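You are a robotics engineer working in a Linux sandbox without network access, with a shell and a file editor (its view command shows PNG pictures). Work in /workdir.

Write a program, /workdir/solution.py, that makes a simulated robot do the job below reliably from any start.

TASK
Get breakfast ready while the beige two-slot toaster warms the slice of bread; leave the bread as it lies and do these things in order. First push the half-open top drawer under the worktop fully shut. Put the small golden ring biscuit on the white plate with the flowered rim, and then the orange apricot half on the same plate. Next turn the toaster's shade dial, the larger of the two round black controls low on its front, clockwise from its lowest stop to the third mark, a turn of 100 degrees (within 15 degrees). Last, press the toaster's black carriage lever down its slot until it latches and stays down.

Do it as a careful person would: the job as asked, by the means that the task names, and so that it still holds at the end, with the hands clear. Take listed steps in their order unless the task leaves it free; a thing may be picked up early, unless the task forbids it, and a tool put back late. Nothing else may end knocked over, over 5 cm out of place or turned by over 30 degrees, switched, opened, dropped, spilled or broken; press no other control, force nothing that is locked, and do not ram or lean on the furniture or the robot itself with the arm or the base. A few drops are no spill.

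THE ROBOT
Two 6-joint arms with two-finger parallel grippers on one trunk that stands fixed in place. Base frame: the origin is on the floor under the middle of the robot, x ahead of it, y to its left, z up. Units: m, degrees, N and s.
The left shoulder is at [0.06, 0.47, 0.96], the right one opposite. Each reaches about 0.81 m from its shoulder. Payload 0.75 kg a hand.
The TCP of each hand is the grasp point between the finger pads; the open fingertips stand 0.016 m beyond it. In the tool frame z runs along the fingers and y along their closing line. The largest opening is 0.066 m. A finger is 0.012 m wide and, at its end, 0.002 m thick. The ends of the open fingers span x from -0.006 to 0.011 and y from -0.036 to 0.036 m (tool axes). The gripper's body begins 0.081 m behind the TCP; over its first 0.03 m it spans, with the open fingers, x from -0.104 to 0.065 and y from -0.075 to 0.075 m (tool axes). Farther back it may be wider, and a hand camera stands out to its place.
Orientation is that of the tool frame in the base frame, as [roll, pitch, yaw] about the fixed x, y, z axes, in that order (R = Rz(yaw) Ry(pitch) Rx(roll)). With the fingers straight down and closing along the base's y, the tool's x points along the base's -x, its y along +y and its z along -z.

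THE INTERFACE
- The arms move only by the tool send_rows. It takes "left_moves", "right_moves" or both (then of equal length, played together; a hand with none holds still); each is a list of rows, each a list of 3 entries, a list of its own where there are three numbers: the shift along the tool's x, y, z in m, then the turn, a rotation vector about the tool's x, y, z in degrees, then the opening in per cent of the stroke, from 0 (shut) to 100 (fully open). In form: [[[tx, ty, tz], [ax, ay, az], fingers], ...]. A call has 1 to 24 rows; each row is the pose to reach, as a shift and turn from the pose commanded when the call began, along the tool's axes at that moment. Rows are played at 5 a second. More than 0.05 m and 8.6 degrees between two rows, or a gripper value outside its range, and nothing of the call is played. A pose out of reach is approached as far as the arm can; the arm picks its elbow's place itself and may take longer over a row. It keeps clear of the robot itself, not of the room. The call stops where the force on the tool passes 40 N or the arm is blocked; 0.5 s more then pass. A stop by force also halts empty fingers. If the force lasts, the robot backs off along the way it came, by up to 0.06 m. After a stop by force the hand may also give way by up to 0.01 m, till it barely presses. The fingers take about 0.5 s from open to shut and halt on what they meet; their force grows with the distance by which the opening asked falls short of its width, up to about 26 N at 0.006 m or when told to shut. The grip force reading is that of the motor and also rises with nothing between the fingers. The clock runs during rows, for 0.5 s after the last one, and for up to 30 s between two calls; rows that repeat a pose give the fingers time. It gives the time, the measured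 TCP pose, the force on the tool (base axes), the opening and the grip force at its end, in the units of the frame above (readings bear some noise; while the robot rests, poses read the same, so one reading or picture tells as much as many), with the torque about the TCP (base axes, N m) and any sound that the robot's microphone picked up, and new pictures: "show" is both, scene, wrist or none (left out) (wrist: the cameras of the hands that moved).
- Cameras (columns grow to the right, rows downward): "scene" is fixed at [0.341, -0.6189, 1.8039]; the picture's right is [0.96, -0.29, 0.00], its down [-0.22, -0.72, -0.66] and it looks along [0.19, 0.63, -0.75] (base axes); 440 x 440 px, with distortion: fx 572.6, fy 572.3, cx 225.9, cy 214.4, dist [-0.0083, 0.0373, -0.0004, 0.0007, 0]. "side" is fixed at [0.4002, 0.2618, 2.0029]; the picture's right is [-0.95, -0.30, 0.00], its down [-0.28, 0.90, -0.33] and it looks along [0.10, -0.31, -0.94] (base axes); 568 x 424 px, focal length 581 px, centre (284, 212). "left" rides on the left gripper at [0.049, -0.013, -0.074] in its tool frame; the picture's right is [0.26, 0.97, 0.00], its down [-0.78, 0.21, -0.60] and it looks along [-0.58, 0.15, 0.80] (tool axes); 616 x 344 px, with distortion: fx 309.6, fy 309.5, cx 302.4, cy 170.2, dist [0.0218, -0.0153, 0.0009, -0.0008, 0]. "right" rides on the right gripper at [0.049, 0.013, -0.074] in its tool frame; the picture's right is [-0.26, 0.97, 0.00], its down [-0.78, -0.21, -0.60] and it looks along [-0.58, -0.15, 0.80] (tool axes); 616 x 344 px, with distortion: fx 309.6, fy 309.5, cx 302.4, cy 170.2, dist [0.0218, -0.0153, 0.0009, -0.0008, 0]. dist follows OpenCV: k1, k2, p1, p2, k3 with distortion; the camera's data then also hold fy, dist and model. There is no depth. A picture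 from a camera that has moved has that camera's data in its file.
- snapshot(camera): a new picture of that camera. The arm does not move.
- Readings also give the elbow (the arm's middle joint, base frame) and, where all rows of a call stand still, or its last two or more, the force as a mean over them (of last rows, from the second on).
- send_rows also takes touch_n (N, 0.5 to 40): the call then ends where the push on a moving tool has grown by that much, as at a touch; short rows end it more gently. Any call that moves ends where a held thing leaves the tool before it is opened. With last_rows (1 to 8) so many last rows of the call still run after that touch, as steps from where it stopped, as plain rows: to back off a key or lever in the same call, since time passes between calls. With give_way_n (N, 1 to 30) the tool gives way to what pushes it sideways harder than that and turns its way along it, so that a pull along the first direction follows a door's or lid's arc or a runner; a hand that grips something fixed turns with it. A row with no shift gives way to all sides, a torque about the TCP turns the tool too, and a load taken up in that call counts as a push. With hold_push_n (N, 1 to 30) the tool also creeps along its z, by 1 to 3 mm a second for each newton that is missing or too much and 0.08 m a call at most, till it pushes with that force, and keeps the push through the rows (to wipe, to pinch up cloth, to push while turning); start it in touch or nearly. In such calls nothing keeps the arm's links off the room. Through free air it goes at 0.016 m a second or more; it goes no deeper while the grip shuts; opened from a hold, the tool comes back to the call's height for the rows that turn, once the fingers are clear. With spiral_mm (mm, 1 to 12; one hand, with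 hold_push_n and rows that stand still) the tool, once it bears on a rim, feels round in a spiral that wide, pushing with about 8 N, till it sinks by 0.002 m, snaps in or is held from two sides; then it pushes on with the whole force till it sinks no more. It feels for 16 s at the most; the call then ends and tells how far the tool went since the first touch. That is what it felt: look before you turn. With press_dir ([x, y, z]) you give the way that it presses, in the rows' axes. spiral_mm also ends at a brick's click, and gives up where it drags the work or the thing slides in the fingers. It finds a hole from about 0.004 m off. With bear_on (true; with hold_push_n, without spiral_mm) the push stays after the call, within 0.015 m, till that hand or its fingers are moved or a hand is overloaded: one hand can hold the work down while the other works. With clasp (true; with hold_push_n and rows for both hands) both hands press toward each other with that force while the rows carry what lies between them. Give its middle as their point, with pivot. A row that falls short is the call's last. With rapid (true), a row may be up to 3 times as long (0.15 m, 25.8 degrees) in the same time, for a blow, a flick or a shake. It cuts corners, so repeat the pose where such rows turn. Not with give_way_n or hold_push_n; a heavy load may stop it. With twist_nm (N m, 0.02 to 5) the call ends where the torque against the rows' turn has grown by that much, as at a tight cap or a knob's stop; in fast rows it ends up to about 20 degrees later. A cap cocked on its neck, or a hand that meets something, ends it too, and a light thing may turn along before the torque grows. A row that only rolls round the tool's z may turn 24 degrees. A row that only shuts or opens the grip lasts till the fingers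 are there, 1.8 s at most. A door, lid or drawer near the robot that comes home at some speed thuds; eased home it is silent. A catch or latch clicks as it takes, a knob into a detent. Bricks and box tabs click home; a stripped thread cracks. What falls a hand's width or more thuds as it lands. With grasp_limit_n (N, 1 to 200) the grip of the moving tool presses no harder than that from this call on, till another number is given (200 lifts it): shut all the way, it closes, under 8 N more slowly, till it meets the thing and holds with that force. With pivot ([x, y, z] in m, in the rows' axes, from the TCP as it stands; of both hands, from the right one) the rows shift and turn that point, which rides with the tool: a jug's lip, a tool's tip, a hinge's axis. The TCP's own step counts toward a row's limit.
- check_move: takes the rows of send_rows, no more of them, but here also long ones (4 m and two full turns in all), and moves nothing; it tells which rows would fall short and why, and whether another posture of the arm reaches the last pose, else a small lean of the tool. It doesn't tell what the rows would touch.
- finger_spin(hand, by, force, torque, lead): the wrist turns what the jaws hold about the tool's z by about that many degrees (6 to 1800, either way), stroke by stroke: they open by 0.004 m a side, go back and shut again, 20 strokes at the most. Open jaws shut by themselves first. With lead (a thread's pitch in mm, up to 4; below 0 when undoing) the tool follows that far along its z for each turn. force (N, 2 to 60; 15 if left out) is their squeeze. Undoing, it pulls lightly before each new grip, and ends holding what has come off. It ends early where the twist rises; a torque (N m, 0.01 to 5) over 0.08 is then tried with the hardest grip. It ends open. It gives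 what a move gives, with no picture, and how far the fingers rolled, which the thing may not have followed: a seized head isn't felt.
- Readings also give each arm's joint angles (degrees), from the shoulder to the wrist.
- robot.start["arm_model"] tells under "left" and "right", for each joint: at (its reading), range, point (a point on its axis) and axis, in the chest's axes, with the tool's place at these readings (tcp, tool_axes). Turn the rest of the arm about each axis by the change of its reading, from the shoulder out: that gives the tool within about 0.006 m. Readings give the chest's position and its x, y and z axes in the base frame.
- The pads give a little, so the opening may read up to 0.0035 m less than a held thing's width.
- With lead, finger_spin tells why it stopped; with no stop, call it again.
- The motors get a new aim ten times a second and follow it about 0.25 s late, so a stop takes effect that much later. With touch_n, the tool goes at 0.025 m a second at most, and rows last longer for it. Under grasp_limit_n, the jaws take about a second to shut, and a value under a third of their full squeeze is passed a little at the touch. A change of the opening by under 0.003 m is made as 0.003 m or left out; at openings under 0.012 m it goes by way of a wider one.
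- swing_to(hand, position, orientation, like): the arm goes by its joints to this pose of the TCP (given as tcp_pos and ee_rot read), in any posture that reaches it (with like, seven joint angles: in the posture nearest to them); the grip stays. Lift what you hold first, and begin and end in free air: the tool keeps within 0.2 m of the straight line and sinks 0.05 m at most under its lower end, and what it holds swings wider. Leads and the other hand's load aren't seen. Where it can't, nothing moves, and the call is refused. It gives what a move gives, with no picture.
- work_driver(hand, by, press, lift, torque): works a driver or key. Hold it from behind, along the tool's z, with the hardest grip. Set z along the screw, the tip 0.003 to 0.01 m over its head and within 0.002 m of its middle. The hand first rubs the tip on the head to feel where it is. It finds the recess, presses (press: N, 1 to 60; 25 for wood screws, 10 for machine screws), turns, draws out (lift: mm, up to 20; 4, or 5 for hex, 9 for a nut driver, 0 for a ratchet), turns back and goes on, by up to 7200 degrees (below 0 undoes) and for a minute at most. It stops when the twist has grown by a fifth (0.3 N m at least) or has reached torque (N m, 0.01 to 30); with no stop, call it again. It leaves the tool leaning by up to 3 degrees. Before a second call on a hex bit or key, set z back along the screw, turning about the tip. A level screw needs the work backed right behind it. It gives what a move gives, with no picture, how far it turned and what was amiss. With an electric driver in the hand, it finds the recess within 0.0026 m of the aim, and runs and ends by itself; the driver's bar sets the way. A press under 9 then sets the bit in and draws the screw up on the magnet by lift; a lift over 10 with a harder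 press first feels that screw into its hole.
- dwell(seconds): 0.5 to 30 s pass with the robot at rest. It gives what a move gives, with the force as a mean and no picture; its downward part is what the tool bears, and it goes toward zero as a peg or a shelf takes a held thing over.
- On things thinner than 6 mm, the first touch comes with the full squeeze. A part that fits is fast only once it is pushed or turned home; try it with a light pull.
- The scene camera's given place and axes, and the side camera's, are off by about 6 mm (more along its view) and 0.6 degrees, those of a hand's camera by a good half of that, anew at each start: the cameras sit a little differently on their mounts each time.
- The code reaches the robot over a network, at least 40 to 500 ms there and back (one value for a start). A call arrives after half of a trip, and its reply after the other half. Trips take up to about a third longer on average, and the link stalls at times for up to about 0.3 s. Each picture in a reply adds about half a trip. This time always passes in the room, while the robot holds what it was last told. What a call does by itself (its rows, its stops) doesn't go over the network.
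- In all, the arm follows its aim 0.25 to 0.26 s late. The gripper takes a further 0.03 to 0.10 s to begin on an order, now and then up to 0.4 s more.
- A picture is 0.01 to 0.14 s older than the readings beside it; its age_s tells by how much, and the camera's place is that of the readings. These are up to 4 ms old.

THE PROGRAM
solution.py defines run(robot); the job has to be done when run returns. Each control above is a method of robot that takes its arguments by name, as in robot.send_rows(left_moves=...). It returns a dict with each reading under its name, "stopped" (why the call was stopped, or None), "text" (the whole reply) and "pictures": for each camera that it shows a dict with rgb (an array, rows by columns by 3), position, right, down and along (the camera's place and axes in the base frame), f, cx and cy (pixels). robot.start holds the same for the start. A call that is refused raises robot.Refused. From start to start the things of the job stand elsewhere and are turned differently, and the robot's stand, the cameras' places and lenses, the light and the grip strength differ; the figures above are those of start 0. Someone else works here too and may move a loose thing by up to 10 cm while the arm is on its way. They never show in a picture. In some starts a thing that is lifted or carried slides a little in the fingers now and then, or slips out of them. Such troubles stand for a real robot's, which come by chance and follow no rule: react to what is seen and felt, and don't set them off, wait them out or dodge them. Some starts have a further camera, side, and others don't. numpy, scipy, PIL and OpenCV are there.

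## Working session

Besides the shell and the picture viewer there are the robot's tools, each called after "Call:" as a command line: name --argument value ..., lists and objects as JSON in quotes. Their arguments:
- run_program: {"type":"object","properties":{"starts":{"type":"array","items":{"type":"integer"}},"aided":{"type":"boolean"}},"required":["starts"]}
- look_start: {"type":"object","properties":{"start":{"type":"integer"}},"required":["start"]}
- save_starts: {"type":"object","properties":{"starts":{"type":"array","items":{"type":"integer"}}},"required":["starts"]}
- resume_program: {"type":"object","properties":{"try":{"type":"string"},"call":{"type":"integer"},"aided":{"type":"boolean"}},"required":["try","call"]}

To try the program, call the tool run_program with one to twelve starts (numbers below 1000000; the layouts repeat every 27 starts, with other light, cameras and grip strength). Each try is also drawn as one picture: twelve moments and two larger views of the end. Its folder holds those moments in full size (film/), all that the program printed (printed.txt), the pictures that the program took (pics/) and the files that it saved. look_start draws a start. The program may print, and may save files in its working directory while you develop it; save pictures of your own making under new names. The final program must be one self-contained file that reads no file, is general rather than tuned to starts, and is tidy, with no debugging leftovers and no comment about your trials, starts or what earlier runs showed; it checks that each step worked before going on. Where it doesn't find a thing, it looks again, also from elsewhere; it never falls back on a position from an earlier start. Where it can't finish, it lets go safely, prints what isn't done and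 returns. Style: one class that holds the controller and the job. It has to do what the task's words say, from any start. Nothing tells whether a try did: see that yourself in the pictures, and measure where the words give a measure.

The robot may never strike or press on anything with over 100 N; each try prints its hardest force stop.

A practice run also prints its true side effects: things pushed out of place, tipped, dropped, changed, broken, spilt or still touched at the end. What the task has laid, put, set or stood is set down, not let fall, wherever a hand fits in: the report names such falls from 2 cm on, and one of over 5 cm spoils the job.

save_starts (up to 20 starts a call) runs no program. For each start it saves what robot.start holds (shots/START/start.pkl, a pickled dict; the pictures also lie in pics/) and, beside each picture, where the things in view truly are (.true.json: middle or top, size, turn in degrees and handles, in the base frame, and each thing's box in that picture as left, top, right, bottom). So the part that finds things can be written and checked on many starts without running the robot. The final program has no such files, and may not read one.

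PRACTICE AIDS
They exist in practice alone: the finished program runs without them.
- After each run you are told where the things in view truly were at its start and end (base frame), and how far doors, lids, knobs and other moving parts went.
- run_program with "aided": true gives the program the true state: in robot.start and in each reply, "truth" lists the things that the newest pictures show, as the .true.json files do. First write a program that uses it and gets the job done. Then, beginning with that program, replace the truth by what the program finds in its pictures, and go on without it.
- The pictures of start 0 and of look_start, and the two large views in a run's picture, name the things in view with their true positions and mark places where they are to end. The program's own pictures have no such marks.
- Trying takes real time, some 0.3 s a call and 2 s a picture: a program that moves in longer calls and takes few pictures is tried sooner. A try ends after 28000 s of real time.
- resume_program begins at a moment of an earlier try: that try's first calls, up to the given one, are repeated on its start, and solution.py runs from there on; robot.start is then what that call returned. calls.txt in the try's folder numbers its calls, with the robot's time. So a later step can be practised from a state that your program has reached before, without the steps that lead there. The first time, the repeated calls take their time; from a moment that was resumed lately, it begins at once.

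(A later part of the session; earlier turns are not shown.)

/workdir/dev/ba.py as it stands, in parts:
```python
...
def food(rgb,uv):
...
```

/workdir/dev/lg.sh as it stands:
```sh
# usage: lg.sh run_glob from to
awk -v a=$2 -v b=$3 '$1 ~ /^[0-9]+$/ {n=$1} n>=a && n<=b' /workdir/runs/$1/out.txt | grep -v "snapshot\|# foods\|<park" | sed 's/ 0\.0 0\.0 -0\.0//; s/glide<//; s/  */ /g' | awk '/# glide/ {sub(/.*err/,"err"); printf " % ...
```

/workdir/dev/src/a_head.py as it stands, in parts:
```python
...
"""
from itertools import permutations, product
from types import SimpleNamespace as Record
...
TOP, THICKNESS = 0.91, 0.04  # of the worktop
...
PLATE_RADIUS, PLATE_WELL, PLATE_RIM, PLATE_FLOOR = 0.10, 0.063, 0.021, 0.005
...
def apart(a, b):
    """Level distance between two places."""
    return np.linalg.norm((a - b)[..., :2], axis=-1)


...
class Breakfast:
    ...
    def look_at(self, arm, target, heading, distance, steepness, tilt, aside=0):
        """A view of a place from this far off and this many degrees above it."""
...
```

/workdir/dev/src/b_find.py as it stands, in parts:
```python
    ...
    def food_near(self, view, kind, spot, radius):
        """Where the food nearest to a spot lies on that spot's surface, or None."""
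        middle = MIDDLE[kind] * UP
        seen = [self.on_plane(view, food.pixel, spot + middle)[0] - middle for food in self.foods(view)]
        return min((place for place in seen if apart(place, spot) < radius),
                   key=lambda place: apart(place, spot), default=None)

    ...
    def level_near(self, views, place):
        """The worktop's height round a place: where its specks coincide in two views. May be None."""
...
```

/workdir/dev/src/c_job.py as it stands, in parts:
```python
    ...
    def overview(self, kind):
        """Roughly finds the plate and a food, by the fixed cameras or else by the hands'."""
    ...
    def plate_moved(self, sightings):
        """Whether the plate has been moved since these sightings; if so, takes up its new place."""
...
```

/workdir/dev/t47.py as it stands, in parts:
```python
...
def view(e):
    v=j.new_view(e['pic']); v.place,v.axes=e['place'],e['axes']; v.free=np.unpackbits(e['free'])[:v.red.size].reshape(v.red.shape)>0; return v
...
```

```bash
cd /workdir/dev; cat src/c_job.py
```

```text
    # ---- The drawer

    def find_drawer(self):
        """The arm that sees a handle stand out from under the worktop, and that handle."""
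        for attempt in range(3):
            for arm in (self.right, self.left):
                views = arm.views if attempt == 0 else self.survey(arm, SURVEY[1:7], attempt)
                handle = self.handle_in(views, self.edge - 0.25, self.edge - 0.015)
                if handle is not None:
                    return arm, handle
        raise RuntimeError('no open drawer is in sight')

    def shut_drawer(self):
        """Pushes the drawer's front with the shut fingers, just above its handle."""
        arm, handle = self.find_drawer()
        for patience in (2, 3, 4):
            axes = hand_axes(-10 * arm.side, 72)
            place = np.array([handle[0] - 0.02, handle[1], TOP - 0.082])
            self.swing(arm, place - 0.1 * AHEAD + 0.04 * UP, axes)
            self.fingers(arm, 0)
            self.glide(arm, place, axes)
            clicks = self.clicks
            self.press(arm, (self.edge + 0.045 - place[0]) * AHEAD, patience)
            depth = self.pose(arm)[0][0] - self.edge
            self.park(arm)
            home = self.clicks > clicks or depth > FRONT_DEPTH
            views = self.survey(arm, SURVEY[2:6])
            now = self.handle_in(views, handle[0] - 0.02, self.edge + 0.04)
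            if now is not None:
                handle = now
            if home and (now is None or now[0] > self.edge - 0.015):
                return
        raise RuntimeError('the drawer does not shut')

    # ---- The food

    def overview(self, kind):
        """Roughly finds the plate and a food, by the fixed cameras or else by the hands'."""
        def views():
            for camera in self.fixed_cameras:
                yield self.snapshot(camera)
            for variant, arm in product((0, 1), self.arms):
                yield from self.survey(arm, SURVEY[4:], variant)

        plate, foods = None, []
        for view in views():
            found, seen = self.plate_in(view, (self.edge + 0.12) * AHEAD, 0.35), self.foods(view)
            if found is not None:
                plate = found
            if any(food.kind == kind for food in seen):
                foods = seen
            if plate is not None and foods:
                self.plate = plate
                self.taken = [food.place - plate for food in foods if food.kind != kind]
                return next(food for food in foods if food.kind == kind)
        raise RuntimeError(f'the {"plate" if plate is None else kind} is not in sight')

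    def plate_sightings(self):
        """Where each fixed camera that can see the plate has it."""
        found = {camera: self.plate_in(self.snapshot(camera), self.plate, 0.15) for camera in self.fixed_cameras}
        return {camera: plate for camera, plate in found.items() if plate is not None}

    def plate_moved(self, sightings):
        """Whether the plate has been moved since these sightings; if so, takes up its new place."""
        now = self.plate_sightings()
        shifts = [now[camera] - sightings[camera] for camera in now if camera in sightings]
        if not shifts or min(map(np.linalg.norm, shifts)) < 0.01:
            return False
        self.plate = self.plate + shifts[0]
        sightings.update({camera: plate + shifts[0] for camera, plate in sightings.items()})
        return True

    def clearance(self, arm, place, axes, opening):
        """How far the hand keeps from the worktop, the plate's rim and the toaster's controls."""
        in_well = apart(place + axes @ TIP, self.plate) < PLATE_WELL  # the tips may touch there
        finger = FINGER if in_well else np.vstack([TIP, FINGER])
        half = np.vstack([BODY, finger + [0, opening / 2, 0]])
        points = place + np.stack([half, half * [1, -1, 1]], axis=1) @ axes.T
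        body, heights, out = points[:len(BODY)], points[..., 2] - TOP, apart(points, self.plate)
        worktop = np.maximum(self.edge - body[..., 0], body[..., 2] - TOP)
        rim = np.maximum(out - PLATE_RADIUS, heights - np.interp(out, *PLATE_PROFILE))[out > PLATE_WELL]
        local = points - self.toaster.dial
        toaster = np.maximum(-local @ self.toaster.inward - np.where(heights > 0.1, 0.025, 0.008),
                             np.abs(local @ np.cross(UP, self.toaster.inward) - 0.03) - 0.08)
        return min(worktop.min(), rim.min(), toaster.min())

    def stance(self, arm, spot, opening, most=30):
        """The hand's best pose with its fingertips down round a spot, and its clearance there."""
        best = Record(merit=-1, gap=-1)
        for swerve, tilt in product(range(-most, most + 1, 10), range(35, 68, 2)):
            heading = bearing(spot - arm.shoulder) + swerve
            axes = hand_axes(heading, tilt)
            place = spot + np.interp(tilt, [35, 60], [0.001, 0.007]) * toward(heading) - axes @ TIP
            if not self.excess(arm, place + 0.02 * UP, axes).any():
                gap = self.clearance(arm, place, axes, opening)
                merit = min(gap, 0.01) - 0.0001 * (tilt + abs(swerve))
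                if merit > best.merit:
                    best = Record(spot=spot, place=place, axes=axes, heading=heading, tilt=tilt,
                                  opening=opening, gap=gap, merit=merit)
        return best

    def plate_stance(self, arm, origin):
        """The best stance in the plate's well, clear of other food and near where this one comes from."""
        stances = [Record(merit=-1, gap=-1)]
        for radius, heading in product((0.032, 0.044), range(0, 360, 20)):
            spot = np.r_[self.plate[:2], TOP + PLATE_FLOOR] + radius * toward(heading)
            if all(apart(spot, self.plate + taken) > 0.062 for taken in self.taken):
                stances.append(self.stance(arm, spot, RELEASE))
                stances[-1].merit -= 0.3 * radius + 0.1 * apart(spot, origin)
        return max(stances, key=lambda stance: stance.merit)

    def relay_stance(self, arm):
        """The best stance at a spot beside the plate round which the other hand can take the food."""
        other = self.left if arm is self.right else self.right
        stances = [Record(merit=-1, gap=-1)]
        for inset, aside in product((0.028, 0.04), np.arange(0.1, 0.2, 0.01)):
            spot = np.array([self.edge + inset, self.plate[1] + arm.side * aside, TOP])
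            if apart(spot, self.plate) > PLATE_RADIUS + 0.04:
                both = [self.stance(other, spot + error, STROKE)
                        for error in ((0, 0.02, 0), (0, -0.02, 0), (0.008, 0, 0))]
                both.append(self.stance(arm, spot, RELEASE))
                both[-1].gap, both[-1].merit = min(s.gap for s in both), min(s.merit for s in both)
                stances.append(both[-1])
        return max(stances, key=lambda stance: stance.merit)

    def goal(self, arm, origin):
        """Where this hand is to set a food down: on the plate, else beside it. May be None."""
        onto = self.plate_stance(arm, origin)
        if onto.gap < -0.002:
            beside = self.relay_stance(arm)
            if beside.gap > 0.004:
                return beside
        return onto if onto.gap > -0.012 else None

    def sight_plate(self, arm):
        """Finds the plate exactly with this arm's camera."""
        for swerve in (0, 15, -15):
            heading = bearing(self.plate - arm.shoulder) + swerve
            plate = self.plate_in(self.look_at(arm, self.plate, heading, 0.3, 42, 25), self.plate, 0.12)
            if plate is not None:
                return plate
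        return None

    def sight_food(self, arm, kind, rough):
        """The middle of the food's underside and the worktop's height, by this arm; or None.

        Two views side by side also tell whether it lies higher, as on the plate's rim.
        """
        heading, middle = bearing(rough - arm.shoulder), MIDDLE[kind] * UP
        views = [self.look_at(arm, rough, heading, 0.2, 44, 28, arm.side * aside)
                 for aside in (-0.07, 0.015)]
        spot = np.r_[rough[:2], self.level_near(views, rough) or TOP]
        seen = [(view.place, place) for view in views
                if (place := self.food_near(view, kind, spot, 0.05)) is not None]
        if not seen:
            return None
        cameras, places = np.swapaxes(seen, 0, 1)
        if len(seen) > 1:
            place, misses = crossing(cameras, unit(places + middle - cameras))
            if misses.max() < 0.002 and 0.005 < (place - middle - spot)[2] < 0.03:
                return Record(place=place - middle, level=spot[2])
        if apart(places[0], places[-1]) > 0.01:
            return None
        return Record(place=places.mean(axis=0), level=spot[2])

    def pick(self, arm, kind, food, stance):
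        """Takes the food by its sides. False if it is no longer there, or not held.

        The fingertips go down till they touch the worktop, which also tells its exact height.
        """
        place, axes = stance.place + food - stance.spot, stance.axes
        hover = hand_axes(stance.heading, min(stance.tilt, 50))
        back = 0.035 * UP - 0.045 * toward(stance.heading) + (axes - hover) @ TIP
        self.glide(arm, place + back, hover)
        seen = self.food_near(self.look(arm), kind, food, 0.018)
        if seen is None or abs(across := (seen - food) @ axes[:, 1]) > 0.007:
            return False
        if stance.opening < arm.opening:
            self.fingers(arm, stance.opening)
        place = place + across * axes[:, 1]
        if not (self.glide(arm, place + 0.012 * UP, axes, 0.012)
                and self.glide(arm, place - 0.003 * UP, axes, 0.004, touching=True)):
            return False
        width = self.fingers(arm, 0, GENTLE)
        if width < LEAST_WIDTH:
            self.fingers(arm, stance.opening)
            return False
        arm.load = Record(width=width, rise=self.pose(arm)[0][2] - stance.place[2])
        covered = PLATE_RADIUS + 0.03 - apart(food, self.plate)
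        if covered > 0 and stance.spot[2] < TOP + 0.014:  # out from under the rim
            self.shift(arm, covered * toward(bearing(food - self.plate)) + 0.004 * UP, 0.01)
        return True

    def carry(self, arm, stance):
        """Takes the food up, no higher than need be, and over a stance. False if it is lost."""
        start, start_axes = self.pose(arm)
        over_rim = apart(np.linspace(start, stance.spot), self.plate).min() < PLATE_RADIUS + 0.04
        level = (TOP + arm.load.rise + 0.012 + over_rim * PLATE_RIM) * UP
        for place, axes, step in ((start, start_axes, 0.01), (stance.place, stance.axes, 0.015)):
            if not (self.glide(arm, (place * [1, 1, 0]) + level - (axes @ TIP) * UP, axes, step)
                    and self.width(arm) > LEAST_WIDTH):
                return False
        return True

    def put(self, arm, place, axes):
        """Lowers the food from this pose till it all but touches, frees it and rises."""
        tip = place + axes @ TIP
        ground = np.interp(apart(tip, self.plate), *PLATE_PROFILE)
        place = place + (TOP + ground - tip[2]) * UP
        place[2] += arm.load.rise + 0.003 + max(0, -self.clearance(arm, place, axes, RELEASE))
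        for _ in range(2):
            if self.width(arm) > LEAST_WIDTH and self.pose(arm)[0][2] > place[2] + 0.003:
                self.glide(arm, place, axes, 0.004, touching=True)
        self.fingers(arm, arm.load.width + 0.014, GENTLE)
        arm.load = None
        self.shift(arm, 0.035 * UP - 0.01 * axes[:, 2], 0.01)

    def move_food(self, arm, kind, rough, grip):
        """One try to bring the food onto the plate, or nearer. False if it is out of this reach."""
        nearer = np.r_[rough[:2], TOP] - 0.015 * toward(bearing(rough - arm.shoulder))
        if self.stance(arm, nearer, grip.opening, grip.swerve).gap < grip.hope:
            return False
        sightings, plate = self.plate_sightings(), self.sight_plate(arm)
        if plate is None:
            return True
        bias, self.plate = (plate - self.plate) * [1, 1, 0], plate
        food = self.sight_food(arm, kind, rough + bias)
        if food is None or self.plate_moved(sightings):
            return True
        grasp = self.stance(arm, food.place + (TOP - food.level) * UP, grip.opening, grip.swerve)
        goal = self.goal(arm, food.place)
        if grasp.gap < grip.gap or goal is None:
            return False
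        if self.pick(arm, kind, food.place, grasp):
            while (there := self.carry(arm, goal)) and goal is not grasp and self.plate_moved(sightings):
                goal = self.goal(arm, food.place) or grasp
            self.put(arm, *((goal.place, goal.axes) if there else self.pose(arm)))
        return True

    def serve(self, kind):
        """Puts a food on the plate, by way of the other hand if need be."""
        if self.toaster is None:
            self.find_toaster()
        for _ in range(12):
            food = self.overview(kind)
            if apart(food.on_rim, self.plate) < PLATE_RADIUS - 0.015:
                return
            arms = sorted(self.arms, key=lambda arm: apart(arm.shoulder, self.plate))
            for grip, arm in product(GRIPS, arms):
                tried = self.move_food(arm, kind, food.place, grip)
                self.park(arm)
                if tried:
                    break
        raise RuntimeError(f'the {kind} did not get onto the plate')

    # ---- The toaster

    def find_toaster(self):
        """Roughly finds the toaster's controls, and so the arm that is to work them."""
        for variant, arm in product((0, 1, -1, 2), (self.right, self.left)):
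            if variant:
                self.survey(arm, SURVEY[3:], variant)
            self.toaster = self.toaster_in(arm.views)
            if self.toaster:
                self.toaster_arm = min(self.arms, key=lambda arm: apart(arm.shoulder, self.toaster.dial))
                return
        raise RuntimeError('the toaster is not in sight')

    def front_view(self, arm, swerve, steepness, height=0.05):
        front = self.toaster.dial + 0.02 * np.cross(UP, self.toaster.inward) + height * UP
        return self.look_at(arm, front, bearing(self.toaster.inward) + swerve, 0.23, steepness, 42)

    def sight_toaster(self, arm):
        """Finds the toaster's controls exactly, from close by."""
        for steepness in (15, 22, 10):
            toaster = self.toaster_in([self.front_view(arm, -arm.side * swerve, steepness)
                                       for swerve in (25, 10, -5)])
            if toaster:
                self.toaster = toaster
                return
        raise RuntimeError("the toaster's controls are not in sight")

    def dial_pose(self, standoff, roll=0):
        """The pose with the fingertips round the dial, drawn back and rolled about the dial's axis."""
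        inward, spin = self.toaster.inward, turn(roll * self.toaster.inward)
        return (self.toaster.dial + spin @ (0.0075 * UP - (0.013 + standoff) * inward),
                spin @ hand_axes(bearing(inward), 57))

    def read_dial(self, arm):
        """Faces the dial from close by, takes its place anew and gives where its mark points."""
        for standoff in (0.04, 0.06, 0.05):
            self.glide(arm, *self.dial_pose(standoff))
            view = self.look(arm)
            for knob in self.knobs_in(view):
                place = self.on_plane(view, knob.pixel, self.toaster.dial, self.toaster.inward)[0]
                if np.linalg.norm(place - self.toaster.dial) < 0.015:
                    self.toaster.dial = place
                    angle = self.pointer_in(view, knob)
                    if angle is not None:
                        return (angle + 55) % 360 - 55
            self.sight_toaster(arm)
        raise RuntimeError("the dial's mark cannot be seen")

    def set_dial(self):
        """Turns the dial in short strokes, reading its mark after each."""
        arm = self.toaster_arm
        self.sight_toaster(arm)
        self.swing(arm, *self.dial_pose(0.08))
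        for _ in range(9):
            missing = SHADE - self.read_dial(arm)
            if abs(missing) < 6:
                return
            stroke = missing / np.ceil(abs(missing) / 40)
            rolls = np.linspace(-stroke / 2, stroke / 2, 9) + 0.08 * abs(stroke) * arm.side
            self.fingers(arm, 2 * DIAL_WIDTH)
            self.glide(arm, *self.dial_pose(0.02, rolls[0]))
            if self.glide(arm, *self.dial_pose(0, rolls[0]), step=0.006):
                if self.fingers(arm, 0, FIRM) > 0.7 * DIAL_WIDTH:
                    self.follow(arm, [self.dial_pose(0, roll) for roll in rolls[1:]], touching=True)
                self.fingers(arm, 2 * DIAL_WIDTH)
            self.shift(arm, -0.025 * self.toaster.inward, 0.01)
            self.fingers(arm, STROKE)
        raise RuntimeError('the dial does not come to its mark')

    def sight_paddle(self, arm):
        for swerve, steepness in ((0, 5), (12, 12), (-10, 0), (20, 5)):
            paddle = self.paddle_in(self.front_view(arm, -arm.side * swerve, steepness, 0.08))
            if paddle is not None:
                return paddle
        raise RuntimeError('the lever is not in sight')

    def press_lever(self):
        """Pushes the paddle down with the shut fingertips till it stays down."""
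        arm = self.toaster_arm
        raised = None
        for patience in (2, 4, 6, 6):
            self.sight_toaster(arm)
            paddle, inward = self.sight_paddle(arm), self.toaster.inward
            raised = paddle[2] if raised is None else raised
            if raised - paddle[2] > 0.055:
                return
            axes = hand_axes(bearing(inward) - 15 * arm.side, 62)
            place = paddle + 0.005 * inward + 0.022 * UP - axes @ TIP
            self.swing(arm, place - 0.08 * inward, axes)
            self.fingers(arm, 0)
            self.glide(arm, place, axes, 0.015)
            self.press(arm, -0.11 * UP, patience)
            self.shift(arm, 0.012 * UP, 0.006)
            self.shift(arm, 0.02 * UP - 0.08 * inward)
            self.fingers(arm, STROKE)
        raise RuntimeError('the lever does not stay down')

    # ---- The job

    def prepare(self):
        for arm in self.arms:
            self.calibrate(arm)
        self.align()

    def clear_hands(self):
        for arm in self.arms:
            try:
                if arm.load:
                    self.put(arm, *self.pose(arm))
                self.park(arm)
            except (RuntimeError, self.robot.Refused) as trouble:
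                print(f'The {arm.name} hand is not back in its place: {trouble}')

    def work(self):
        steps = {'shutting the drawer': self.shut_drawer,
                 'the biscuit onto the plate': lambda: self.serve(BISCUIT),
                 'the apricot onto the plate': lambda: self.serve(APRICOT),
                 'setting the dial': self.set_dial,
                 'pressing the lever': self.press_lever}
        try:
            self.prepare()
            for name in list(steps):
                steps[name]()
                del steps[name]
        except (RuntimeError, self.robot.Refused) as trouble:
            print(f'Stopped: {trouble}. Not done: {", ".join(steps)}.')
        self.clear_hands()
        if not steps:
            print('Breakfast is ready.')


def run(robot):
    Breakfast(robot).work()
```

View /workdir/start0/pics/000_scene.png

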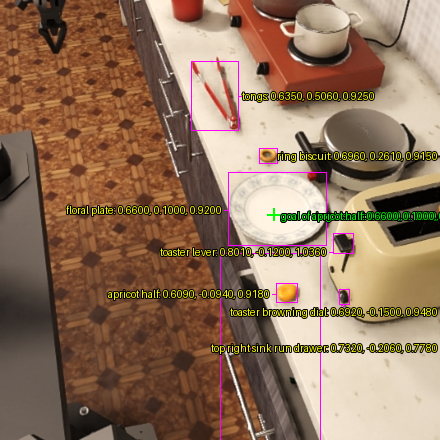

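```bash
cd /workdir/dev; cat hook.py exp_slip.py mk.sh sm.py lf.sh; awk 'length>100{c++} END{print c}' src/*.py; cp -r src src_v25; ls
```

```text
import pickle as _pk, time as _tm, traceback as _tb
np.set_printoptions(suppress=True,linewidth=200)
class Spy:
    def __init__(s,robot):
        s._r=robot; s.start=robot.start; s.Refused=robot.Refused; s.log=[('start',{},robot.start,None)]; s.job=None; s.out=open('out.txt','w')
    def __getattr__(s,name):
        f=getattr(s._r,name)
        def call(**kw):
            import sys
            fr=sys._getframe(1); tags=[]
            while fr and fr.f_code.co_name not in('run','work'): tags+=[n for n in[fr.f_code.co_name] if n not in('_follow2','g','play','follow','<lambda>','serve','move_food','prepare','move','insist','aim_at')]; fr=fr.f_back
            rep=f(**kw); j=s.job
            s.log.append((name,kw,rep,(tags,{a.name:(a.errors.copy(),a.aim.copy(),a.base.copy()) for a in j.arms})))
            h=kw.get('hand') or ('left' if 'left_moves' in kw else 'right' if 'right_moves' in kw else None)
            if h:
                a=getattr(j,h); q=np.array(rep[h+'_joint angles'])[JOINTS]; p,R,_=j.forward(a,q+a.errors[:6]); p=p+a.base
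                extra=[l[:90] for l in rep['text'].split('\n') if not l.startswith(('left','right','chest','time','stops so'))]
                if rep['stopped']: extra=['STOP '+rep['stopped'].replace('the force on the tool passed its limit at','F').replace(' (the readings are from after the stop); the commanded pose is now the measured one','').replace('stopped','')[:160]]
                tr=[t['now'] for t in rep.get('truth',[]) if t['name'] in('toaster lever','toaster browning dial','top right sink run drawer')]
                tr+=[t['name'][:4]+str((np.array(t['centre'])*1e3).round().astype(int))+'/%d'%t.get('tilt',0) for t in rep.get('truth',[]) if (t['name'] in MIDDLE and np.linalg.norm(p-t['centre'])<.06 or 'floral' in t['name'] and 'let_go' in tags)]
                print(len(s.log)-1,h[0],'<'.join(tags),(p*1e3).round(1),'tilt',round(np.degrees(np.arccos(-R[2,2])),1),'F',np.round(rep[h+'_force']),'w',rep[h+'_gripper_width'],rep[h+'_finger_force'],*tr,*extra,file=s.out)
            elif name!='dwell': print(len(s.log)-1,name,kw,'<'.join(tags),file=s.out)
            return rep
        return call
def dbg(*a): print('   #',*[np.round(x,4) if isinstance(x,(np.ndarray,float)) else x for x in a],file=SPY.out)
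def _fmt(x):
    if isinstance(x,Record): return '{'+' '.join(k+'='+_fmt(v) for k,v in vars(x).items() if k in('kind','place','level','on_rim','gap','dial','inward','name'))+(' h%.0f t%.0f'%(bearing(x.axes[:,2]),np.degrees(np.arccos(-x.axes[2,2]))) if hasattr(x,'gap') and hasattr(x,'axes') else '')+'}'
    if isinstance(x,(list,tuple)): return '['+' '.join(map(_fmt,x))+']'
    if isinstance(x,(np.ndarray,float)): return str(np.round(x,4))
    return str(x)
def _wrap(name):
    f=getattr(Breakfast,name)
    def g(s,*a,**k):
        import sys
        r=f(s,*a,**k)
        if sys._getframe(1).f_code.co_name not in('plate_stance','relay_stance'): print('   #',name,_fmt(r),*(['goal',(a[1]*1e3).round(1),'err',((s.pose(a[0])[0]-a[1])*1e3).round(1)] if name=='glide' else []),file=SPY.out)
        return r
    setattr(Breakfast,name,g)
for _n in 'glide press handle_in edge_in toaster_in overview stance plate_stance relay_stance sight_plate sight_food level_near foods read_dial paddle_in pick plate_sightings carry'.split(): _wrap(_n)
_follow=Breakfast.follow; TRACK=[]
def _follow2(s,arm,poses,touching=False):
    lags=arm.lags.copy(); q0=s.joints(arm); r=_follow(s,arm,poses,touching); q=s.joints(arm)
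    TRACK.append((len(SPY.log)-1,arm.name,touching or not r,lags,q0,s.solve(arm,*poses[-1],q),q,arm.aim.copy(),len(poses))); return r
Breakfast.follow=_follow2
def experiment(job): job.work()
def run(robot):
    global SPY
    SPY=Spy(robot); SPY.job=job=Breakfast(SPY)
    try: experiment(job)
    except Exception: print(_tb.format_exc()[-200:]); _tb.print_exc(file=SPY.out)
    finally:
        SPY.out.close(); _pk.dump(TRACK,open('track.pkl','wb')); _pk.dump(SPY.log,open('log.pkl','wb'))

# dev experiment: emulate slips and stale estimates
def experiment(job):
    rng=np.random.default_rng(int(job.state['pictures']['scene']['rgb'].sum())%100000)
    carry,overview,sight_food=job.carry,job.overview,job.sight_food
    left={'slip':2,'over':1,'sight':1}
    def carry2(arm,stance):
        if left['slip']>0 and rng.random()<(0.75 if arm is job.left else 0.15) and apart(job.pose(arm)[0],job.plate)>.14:
            left['slip']-=1; share=None
            start,axes=job.pose(arm)
            rs=apart(np.linspace(start+axes@TIP,stance.spot,101),job.plate); want=rng.uniform(.088,.125); share=np.abs(rs-want).argmin()/100
            if rs.min()>.125: share=rng.uniform(.2,.8)
            over_rim = apart(np.linspace(start, stance.spot), job.plate).min() < PLATE_RADIUS + 0.04
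            level = (TOP + arm.load.rise + 0.012 + over_rim * PLATE_RIM) * UP
            job.glide(arm,start*[1,1,0]+level-(axes@TIP)*UP,axes,0.01)
            mid=turn(share*turn_vector(stance.axes@axes.T))@axes
            job.glide(arm,(start+share*(stance.place-start))*[1,1,0]+level-(mid@TIP)*UP,mid,0.015)
            dbg('DROP',share)
            job.fingers(arm,arm.load.width+0.012,GENTLE); job.fingers(arm,0,GENTLE)
            if job.width(arm)<LEAST_WIDTH: return False
        return carry(arm,stance)
    def off():
        return rng.uniform(0.03,0.1)*toward(rng.uniform(0,360))
    def overview2(kind):
        r=overview(kind)
        if False:
            r2=r+off()
            if apart(r2,job.plate)>0.12 and r2[0]>0.59: left['over']-=1; dbg('STALE overview',r2); return r2
        return r
    def sight2(arm,kind,rough):
        r=sight_food(arm,kind,rough)
        if r is not None and False:
            r2=r+off()
            if apart(r2,job.plate)>0.12 and r2[0]>0.59: left['sight']-=1; dbg('STALE sight',r2); return r2
        return r
    job.carry,job.overview,job.sight_food=carry2,overview2,sight2
    job.set_dial=job.press_lever=lambda:None
    job.work()
cd /workdir; cat dev/src/*.py dev/hook.py > solution.py; python3 -c "import solution"; rm -rf __pycache__
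import sys,glob,re
for n in sys.argv[1:]:
  for d in sorted(glob.glob(f'/workdir/runs/{int(n):03d}_*')):
    t=open(d+'/out.txt').read(); ev=[]
    for l in t.split('\n'):
        l=l.strip()
        if l.startswith('# overview'): ev.append('O')
        elif l.startswith('# sight_plate None'): ev.append('noplate')
        elif l.startswith('# sight_food None'): ev.append('nofood')
        elif 'DROP' in l: ev.append('DROP')
        elif l.startswith('# pick'): ev.append('P' if 'True' in l else 'pickFAIL')
        elif l.startswith('# carry'): ev.append('C' if 'True' in l else 'carryFAIL')
        elif l.startswith('# read_dial'): ev.append('%.0f'%float(l.split()[-1]))
        elif l.startswith('# press'): ev.append('X' if 'True' in l else 'pressFAIL')
        elif l.startswith('# glide False'): ev.append('glideFAIL')
        elif l.startswith('# paddle_in None'): ev.append('nopaddle')
        elif 'left the tool' in l or 'left the' in l: ev.append('SLIP')
        elif 'STOP' in l: ev.append('s')
    print(d[-10:],' '.join(ev).replace('s s','ss').replace('s s','ss'))
# usage: lf.sh run from to : only the food part, compact
sh /workdir/dev/lg.sh $1 ${2:-0} ${3:-9999} 400 | grep -v "plate_sightings\|width<\|look_at\|level_near\|# stance\|calibrate\|shut_drawer\|set_dial\|press_lever\|survey\|read_dial\|toaster_in\|paddle_in\|edge_in\|handle_in\|# press" | sed 's/ 0\.000[0-9] 0\.0 -0\.0//; s/ 0\.0 0\.0 -0\.0//; s/ flor\[[^]]*\]\/0//; s/ tilt / t/' | cut -c1-${4:-150}
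33
D.pkl
DV.pkl
FV.pkl
a.png
ba.py
ba_4_0_right.pkl
ba_4_7_right.pkl
ba_4_9_right.pkl
cal.py
cam.py
e1.py
e2.py
e3.py
e4.py
e5.py
e6.py
e7.py
exp1.py
exp_slip.py
hook.py
kin.py
lf.sh
lg.sh
lib0.py
lib1.py
m_scene_0.png
m_scene_1.png
m_scene_2.png
m_side_0.png
m_side_1.png
m_side_2.png
mk.sh
mont.py
off.py
plot.py
show.py
sm.py
src
src_v18
src_v21
src_v25
summ.py
t1.py
t10.py
t11.py
t12.py
t13.py
t14.py
t15.py
t16.py
t17.py
t18.py
t19.py
t2.py
t20.py
t21.py
t22.py
t23.py
t24.py
t25.py
t26.py
t27.py
t28.py
t29.py
t3.py
t30.py
t31.py
t32.py
t33.py
t34.py
t35.py
t36.py
t37.py
t38.py
t39.py
t4.py
t40.py
t41.py
t42.py
t43.py
t44.py
t45.py
t46.py
t47.py
t48.py
t49.py
t5.py
t50.py
t51.py
t52.py
t6.py
t7.py
t8.py
t9.py
z.py
```

```bash
cd /workdir/dev; python3 - <<'EOF'
import re
def sub(f,a,b):
    t=open(f).read(); assert t.count(a)==1,(f,a,t.count(a)); open(f,'w').write(t.replace(a,b))
A,B,C='src/a_head.py','src/b_find.py','src/c_job.py'
sub(A,'from itertools import permutations, product','from itertools import chain, islice, permutations, product')
sub(C,'''        views = [self.look_at(arm, rough, heading, 0.2, 44, 28, arm.side * aside)
                 for aside in (-0.07, 0.015)]
        spot = np.r_[rough[:2], self.level_near(views, rough) or TOP]
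        seen = [(view.place, place) for view in views
                if (place := self.food_near(view, kind, spot, 0.05)) is not None]
        if not seen:
''','''        views = (self.look_at(arm, rough, heading, 0.2, steepness, 28, arm.side * aside)
                 for steepness, aside in ((44, -0.07), (44, 0.015), (52, 0.07), (58, -0.03)))
        pair = list(islice(views, 2))
        spot = np.r_[rough[:2], self.level_near(pair, rough) or TOP]
        seen = list(islice(((view.place, place) for view in chain(pair, views)
                            if (place := self.food_near(view, kind, spot, 0.05)) is not None), 2))
        if not seen:
''')
sub(C,'''        """One try to bring the food onto the plate, or nearer. False if it is out of this reach."""
''','''        """One try to bring the food onto the plate, or nearer. False if there is no way to it."""
''')
sub(C,'''        if food is None or self.plate_moved(sightings):
            return True
        grasp''','''        if self.plate_moved(sightings):
            return True
        if food is None:
            return apart(self.overview(kind).place, rough) > 0.02
        grasp''')
sub(C,'''            if apart(food.on_rim, self.plate) < PLATE_RADIUS - 0.015:
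                return
''','''            inset = PLATE_RADIUS - apart(food.on_rim, self.plate)
            if inset > 0.015:
                return
''')
sub(C,'''                if tried:
                    break
        raise''','''                if tried:
                    break
            if inset > 0.003 and not tried:  # it lies on the rim, where neither hand can better it
                return
        raise''')
EOF
awk 'length>100{print FILENAME":"FNR": "$0}' src/*.py
```

```text
src/a_head.py:28: FINGER = np.vstack([np.linspace((end, 0, 0.016), (root, flare, -0.05), 8)[1:]  # from its pad's plane
src/a_head.py:132:         return q + np.degrees(np.linalg.pinv(jacobian[:3]) @ (self.state[arm.name + '_tcp_pos'] - place))
src/a_head.py:239:             count = max(np.linalg.norm(b - a) / 0.04, np.linalg.norm(turn_vector(a_axes.T @ b_axes)) / 7)
src/a_head.py:246:                 rows.append([((place - origin) @ frame).tolist(), turn_vector(frame.T @ axes).tolist(),
src/a_head.py:248:             if not self.went_well(arm, self.robot.send_rows(**{arm.name + '_moves': rows}, **options)):
src/a_head.py:386:         flat = cv2.undistortPoints(np.reshape(pixels, (-1, 1, 2)).astype(float), view.lens, view.warp)
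src/a_head.py:468:             return focal * (normal_1 * ray_2).sum(1) / np.sqrt((normal_1 ** 2 + normal_2 ** 2).sum(1))
src/a_head.py:471:             tips = unit(corners - arm.mount[0] - errors[6:9] / 1000) @ arm.mount[1] @ turn(errors[9:])
src/a_head.py:476:         _, pair, counts = np.unique(first * len(views) + second, return_inverse=True, return_counts=True)
src/a_head.py:489:             keys, looks = sift.detectAndCompute(grey, cv2.erode(free.astype(np.uint8), np.ones((5, 5))))
src/a_head.py:505:                     found += [(first, second, *pair) for pair, ok in zip(pairs, agree.ravel()) if ok]
src/a_head.py:515:             cv2.fillConvexPoly(near, cv2.convexHull(self.project(mounted, points).astype(np.int32)), 1)
src/b_find.py:51:         seen = [self.on_plane(view, food.pixel, spot + middle)[0] - middle for food in self.foods(view)]
src/b_find.py:114:                     and abs(beside[2]) < 0.025 and abs(view.place[2] + distance * dial.ray[2] - TOP - 0.04) < 0.05):
src/b_find.py:119:         """The dial's middle and the way into the toaster's front, from two views or more; or None."""
src/b_find.py:131:                     inward = np.cross(button - (DIAL_LENGTH - BUTTON_LENGTH) / 2 * inward - dial, UP)
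src/b_find.py:137:         """The image laid onto the plane through a point along the toaster's front, and that grid."""
src/b_find.py:169:         beige = np.nan_to_num(np.interp(lit / np.nanpercentile(lit, 60), [0.2, 0.55], [0, 1]), nan=0.5)
src/b_find.py:177:         """The white worktop's lower front edge: its x at this y, its skew and how much too high it is."""
src/b_find.py:183:             steps = np.nan_to_num(sum(np.roll(light, -n, 1) - np.roll(light, n, 1) for n in range(1, 9)) / 8)
src/b_find.py:193:             fit = least_squares(lambda f: terms @ f - points[:, 0], fit, loss='cauchy', f_scale=scale).x
src/b_find.py:205:             votes += np.nan_to_num(np.interp(self.sample(view, thin, grid), [0, 0.15, 0.25], [-1.2, 0, 0.4]))
src/b_find.py:214:         """The worktop's height round a place: where its specks coincide in two views. May be None."""
src/b_find.py:221:             specks.append(np.where(cv2.erode(bare.astype(np.uint8), np.ones((13, 13))), np.clip(detail, -0.06, 0.06), np.nan))
src/b_find.py:224:             a, b = (self.sample(view, image, grid + height * UP) for view, image in zip(views, specks))
src/c_job.py:61:         found = {camera: self.plate_in(self.snapshot(camera), self.plate, 0.15) for camera in self.fixed_cameras}
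src/c_job.py:82:         rim = np.maximum(out - PLATE_RADIUS, heights - np.interp(out, *PLATE_PROFILE))[out > PLATE_WELL]
src/c_job.py:104:         """The best stance in the plate's well, clear of other food and near where this one comes from."""
src/c_job.py:114:         """The best stance at a spot beside the plate round which the other hand can take the food."""
src/c_job.py:140:             plate = self.plate_in(self.look_at(arm, self.plate, heading, 0.3, 42, 25), self.plate, 0.12)
src/c_job.py:239:             while (there := self.carry(arm, goal)) and goal is not grasp and self.plate_moved(sightings):
src/c_job.py:272:                 self.toaster_arm = min(self.arms, key=lambda arm: apart(arm.shoulder, self.toaster.dial))
src/c_job.py:291:         """The pose with the fingertips round the dial, drawn back and rolled about the dial's axis."""
```

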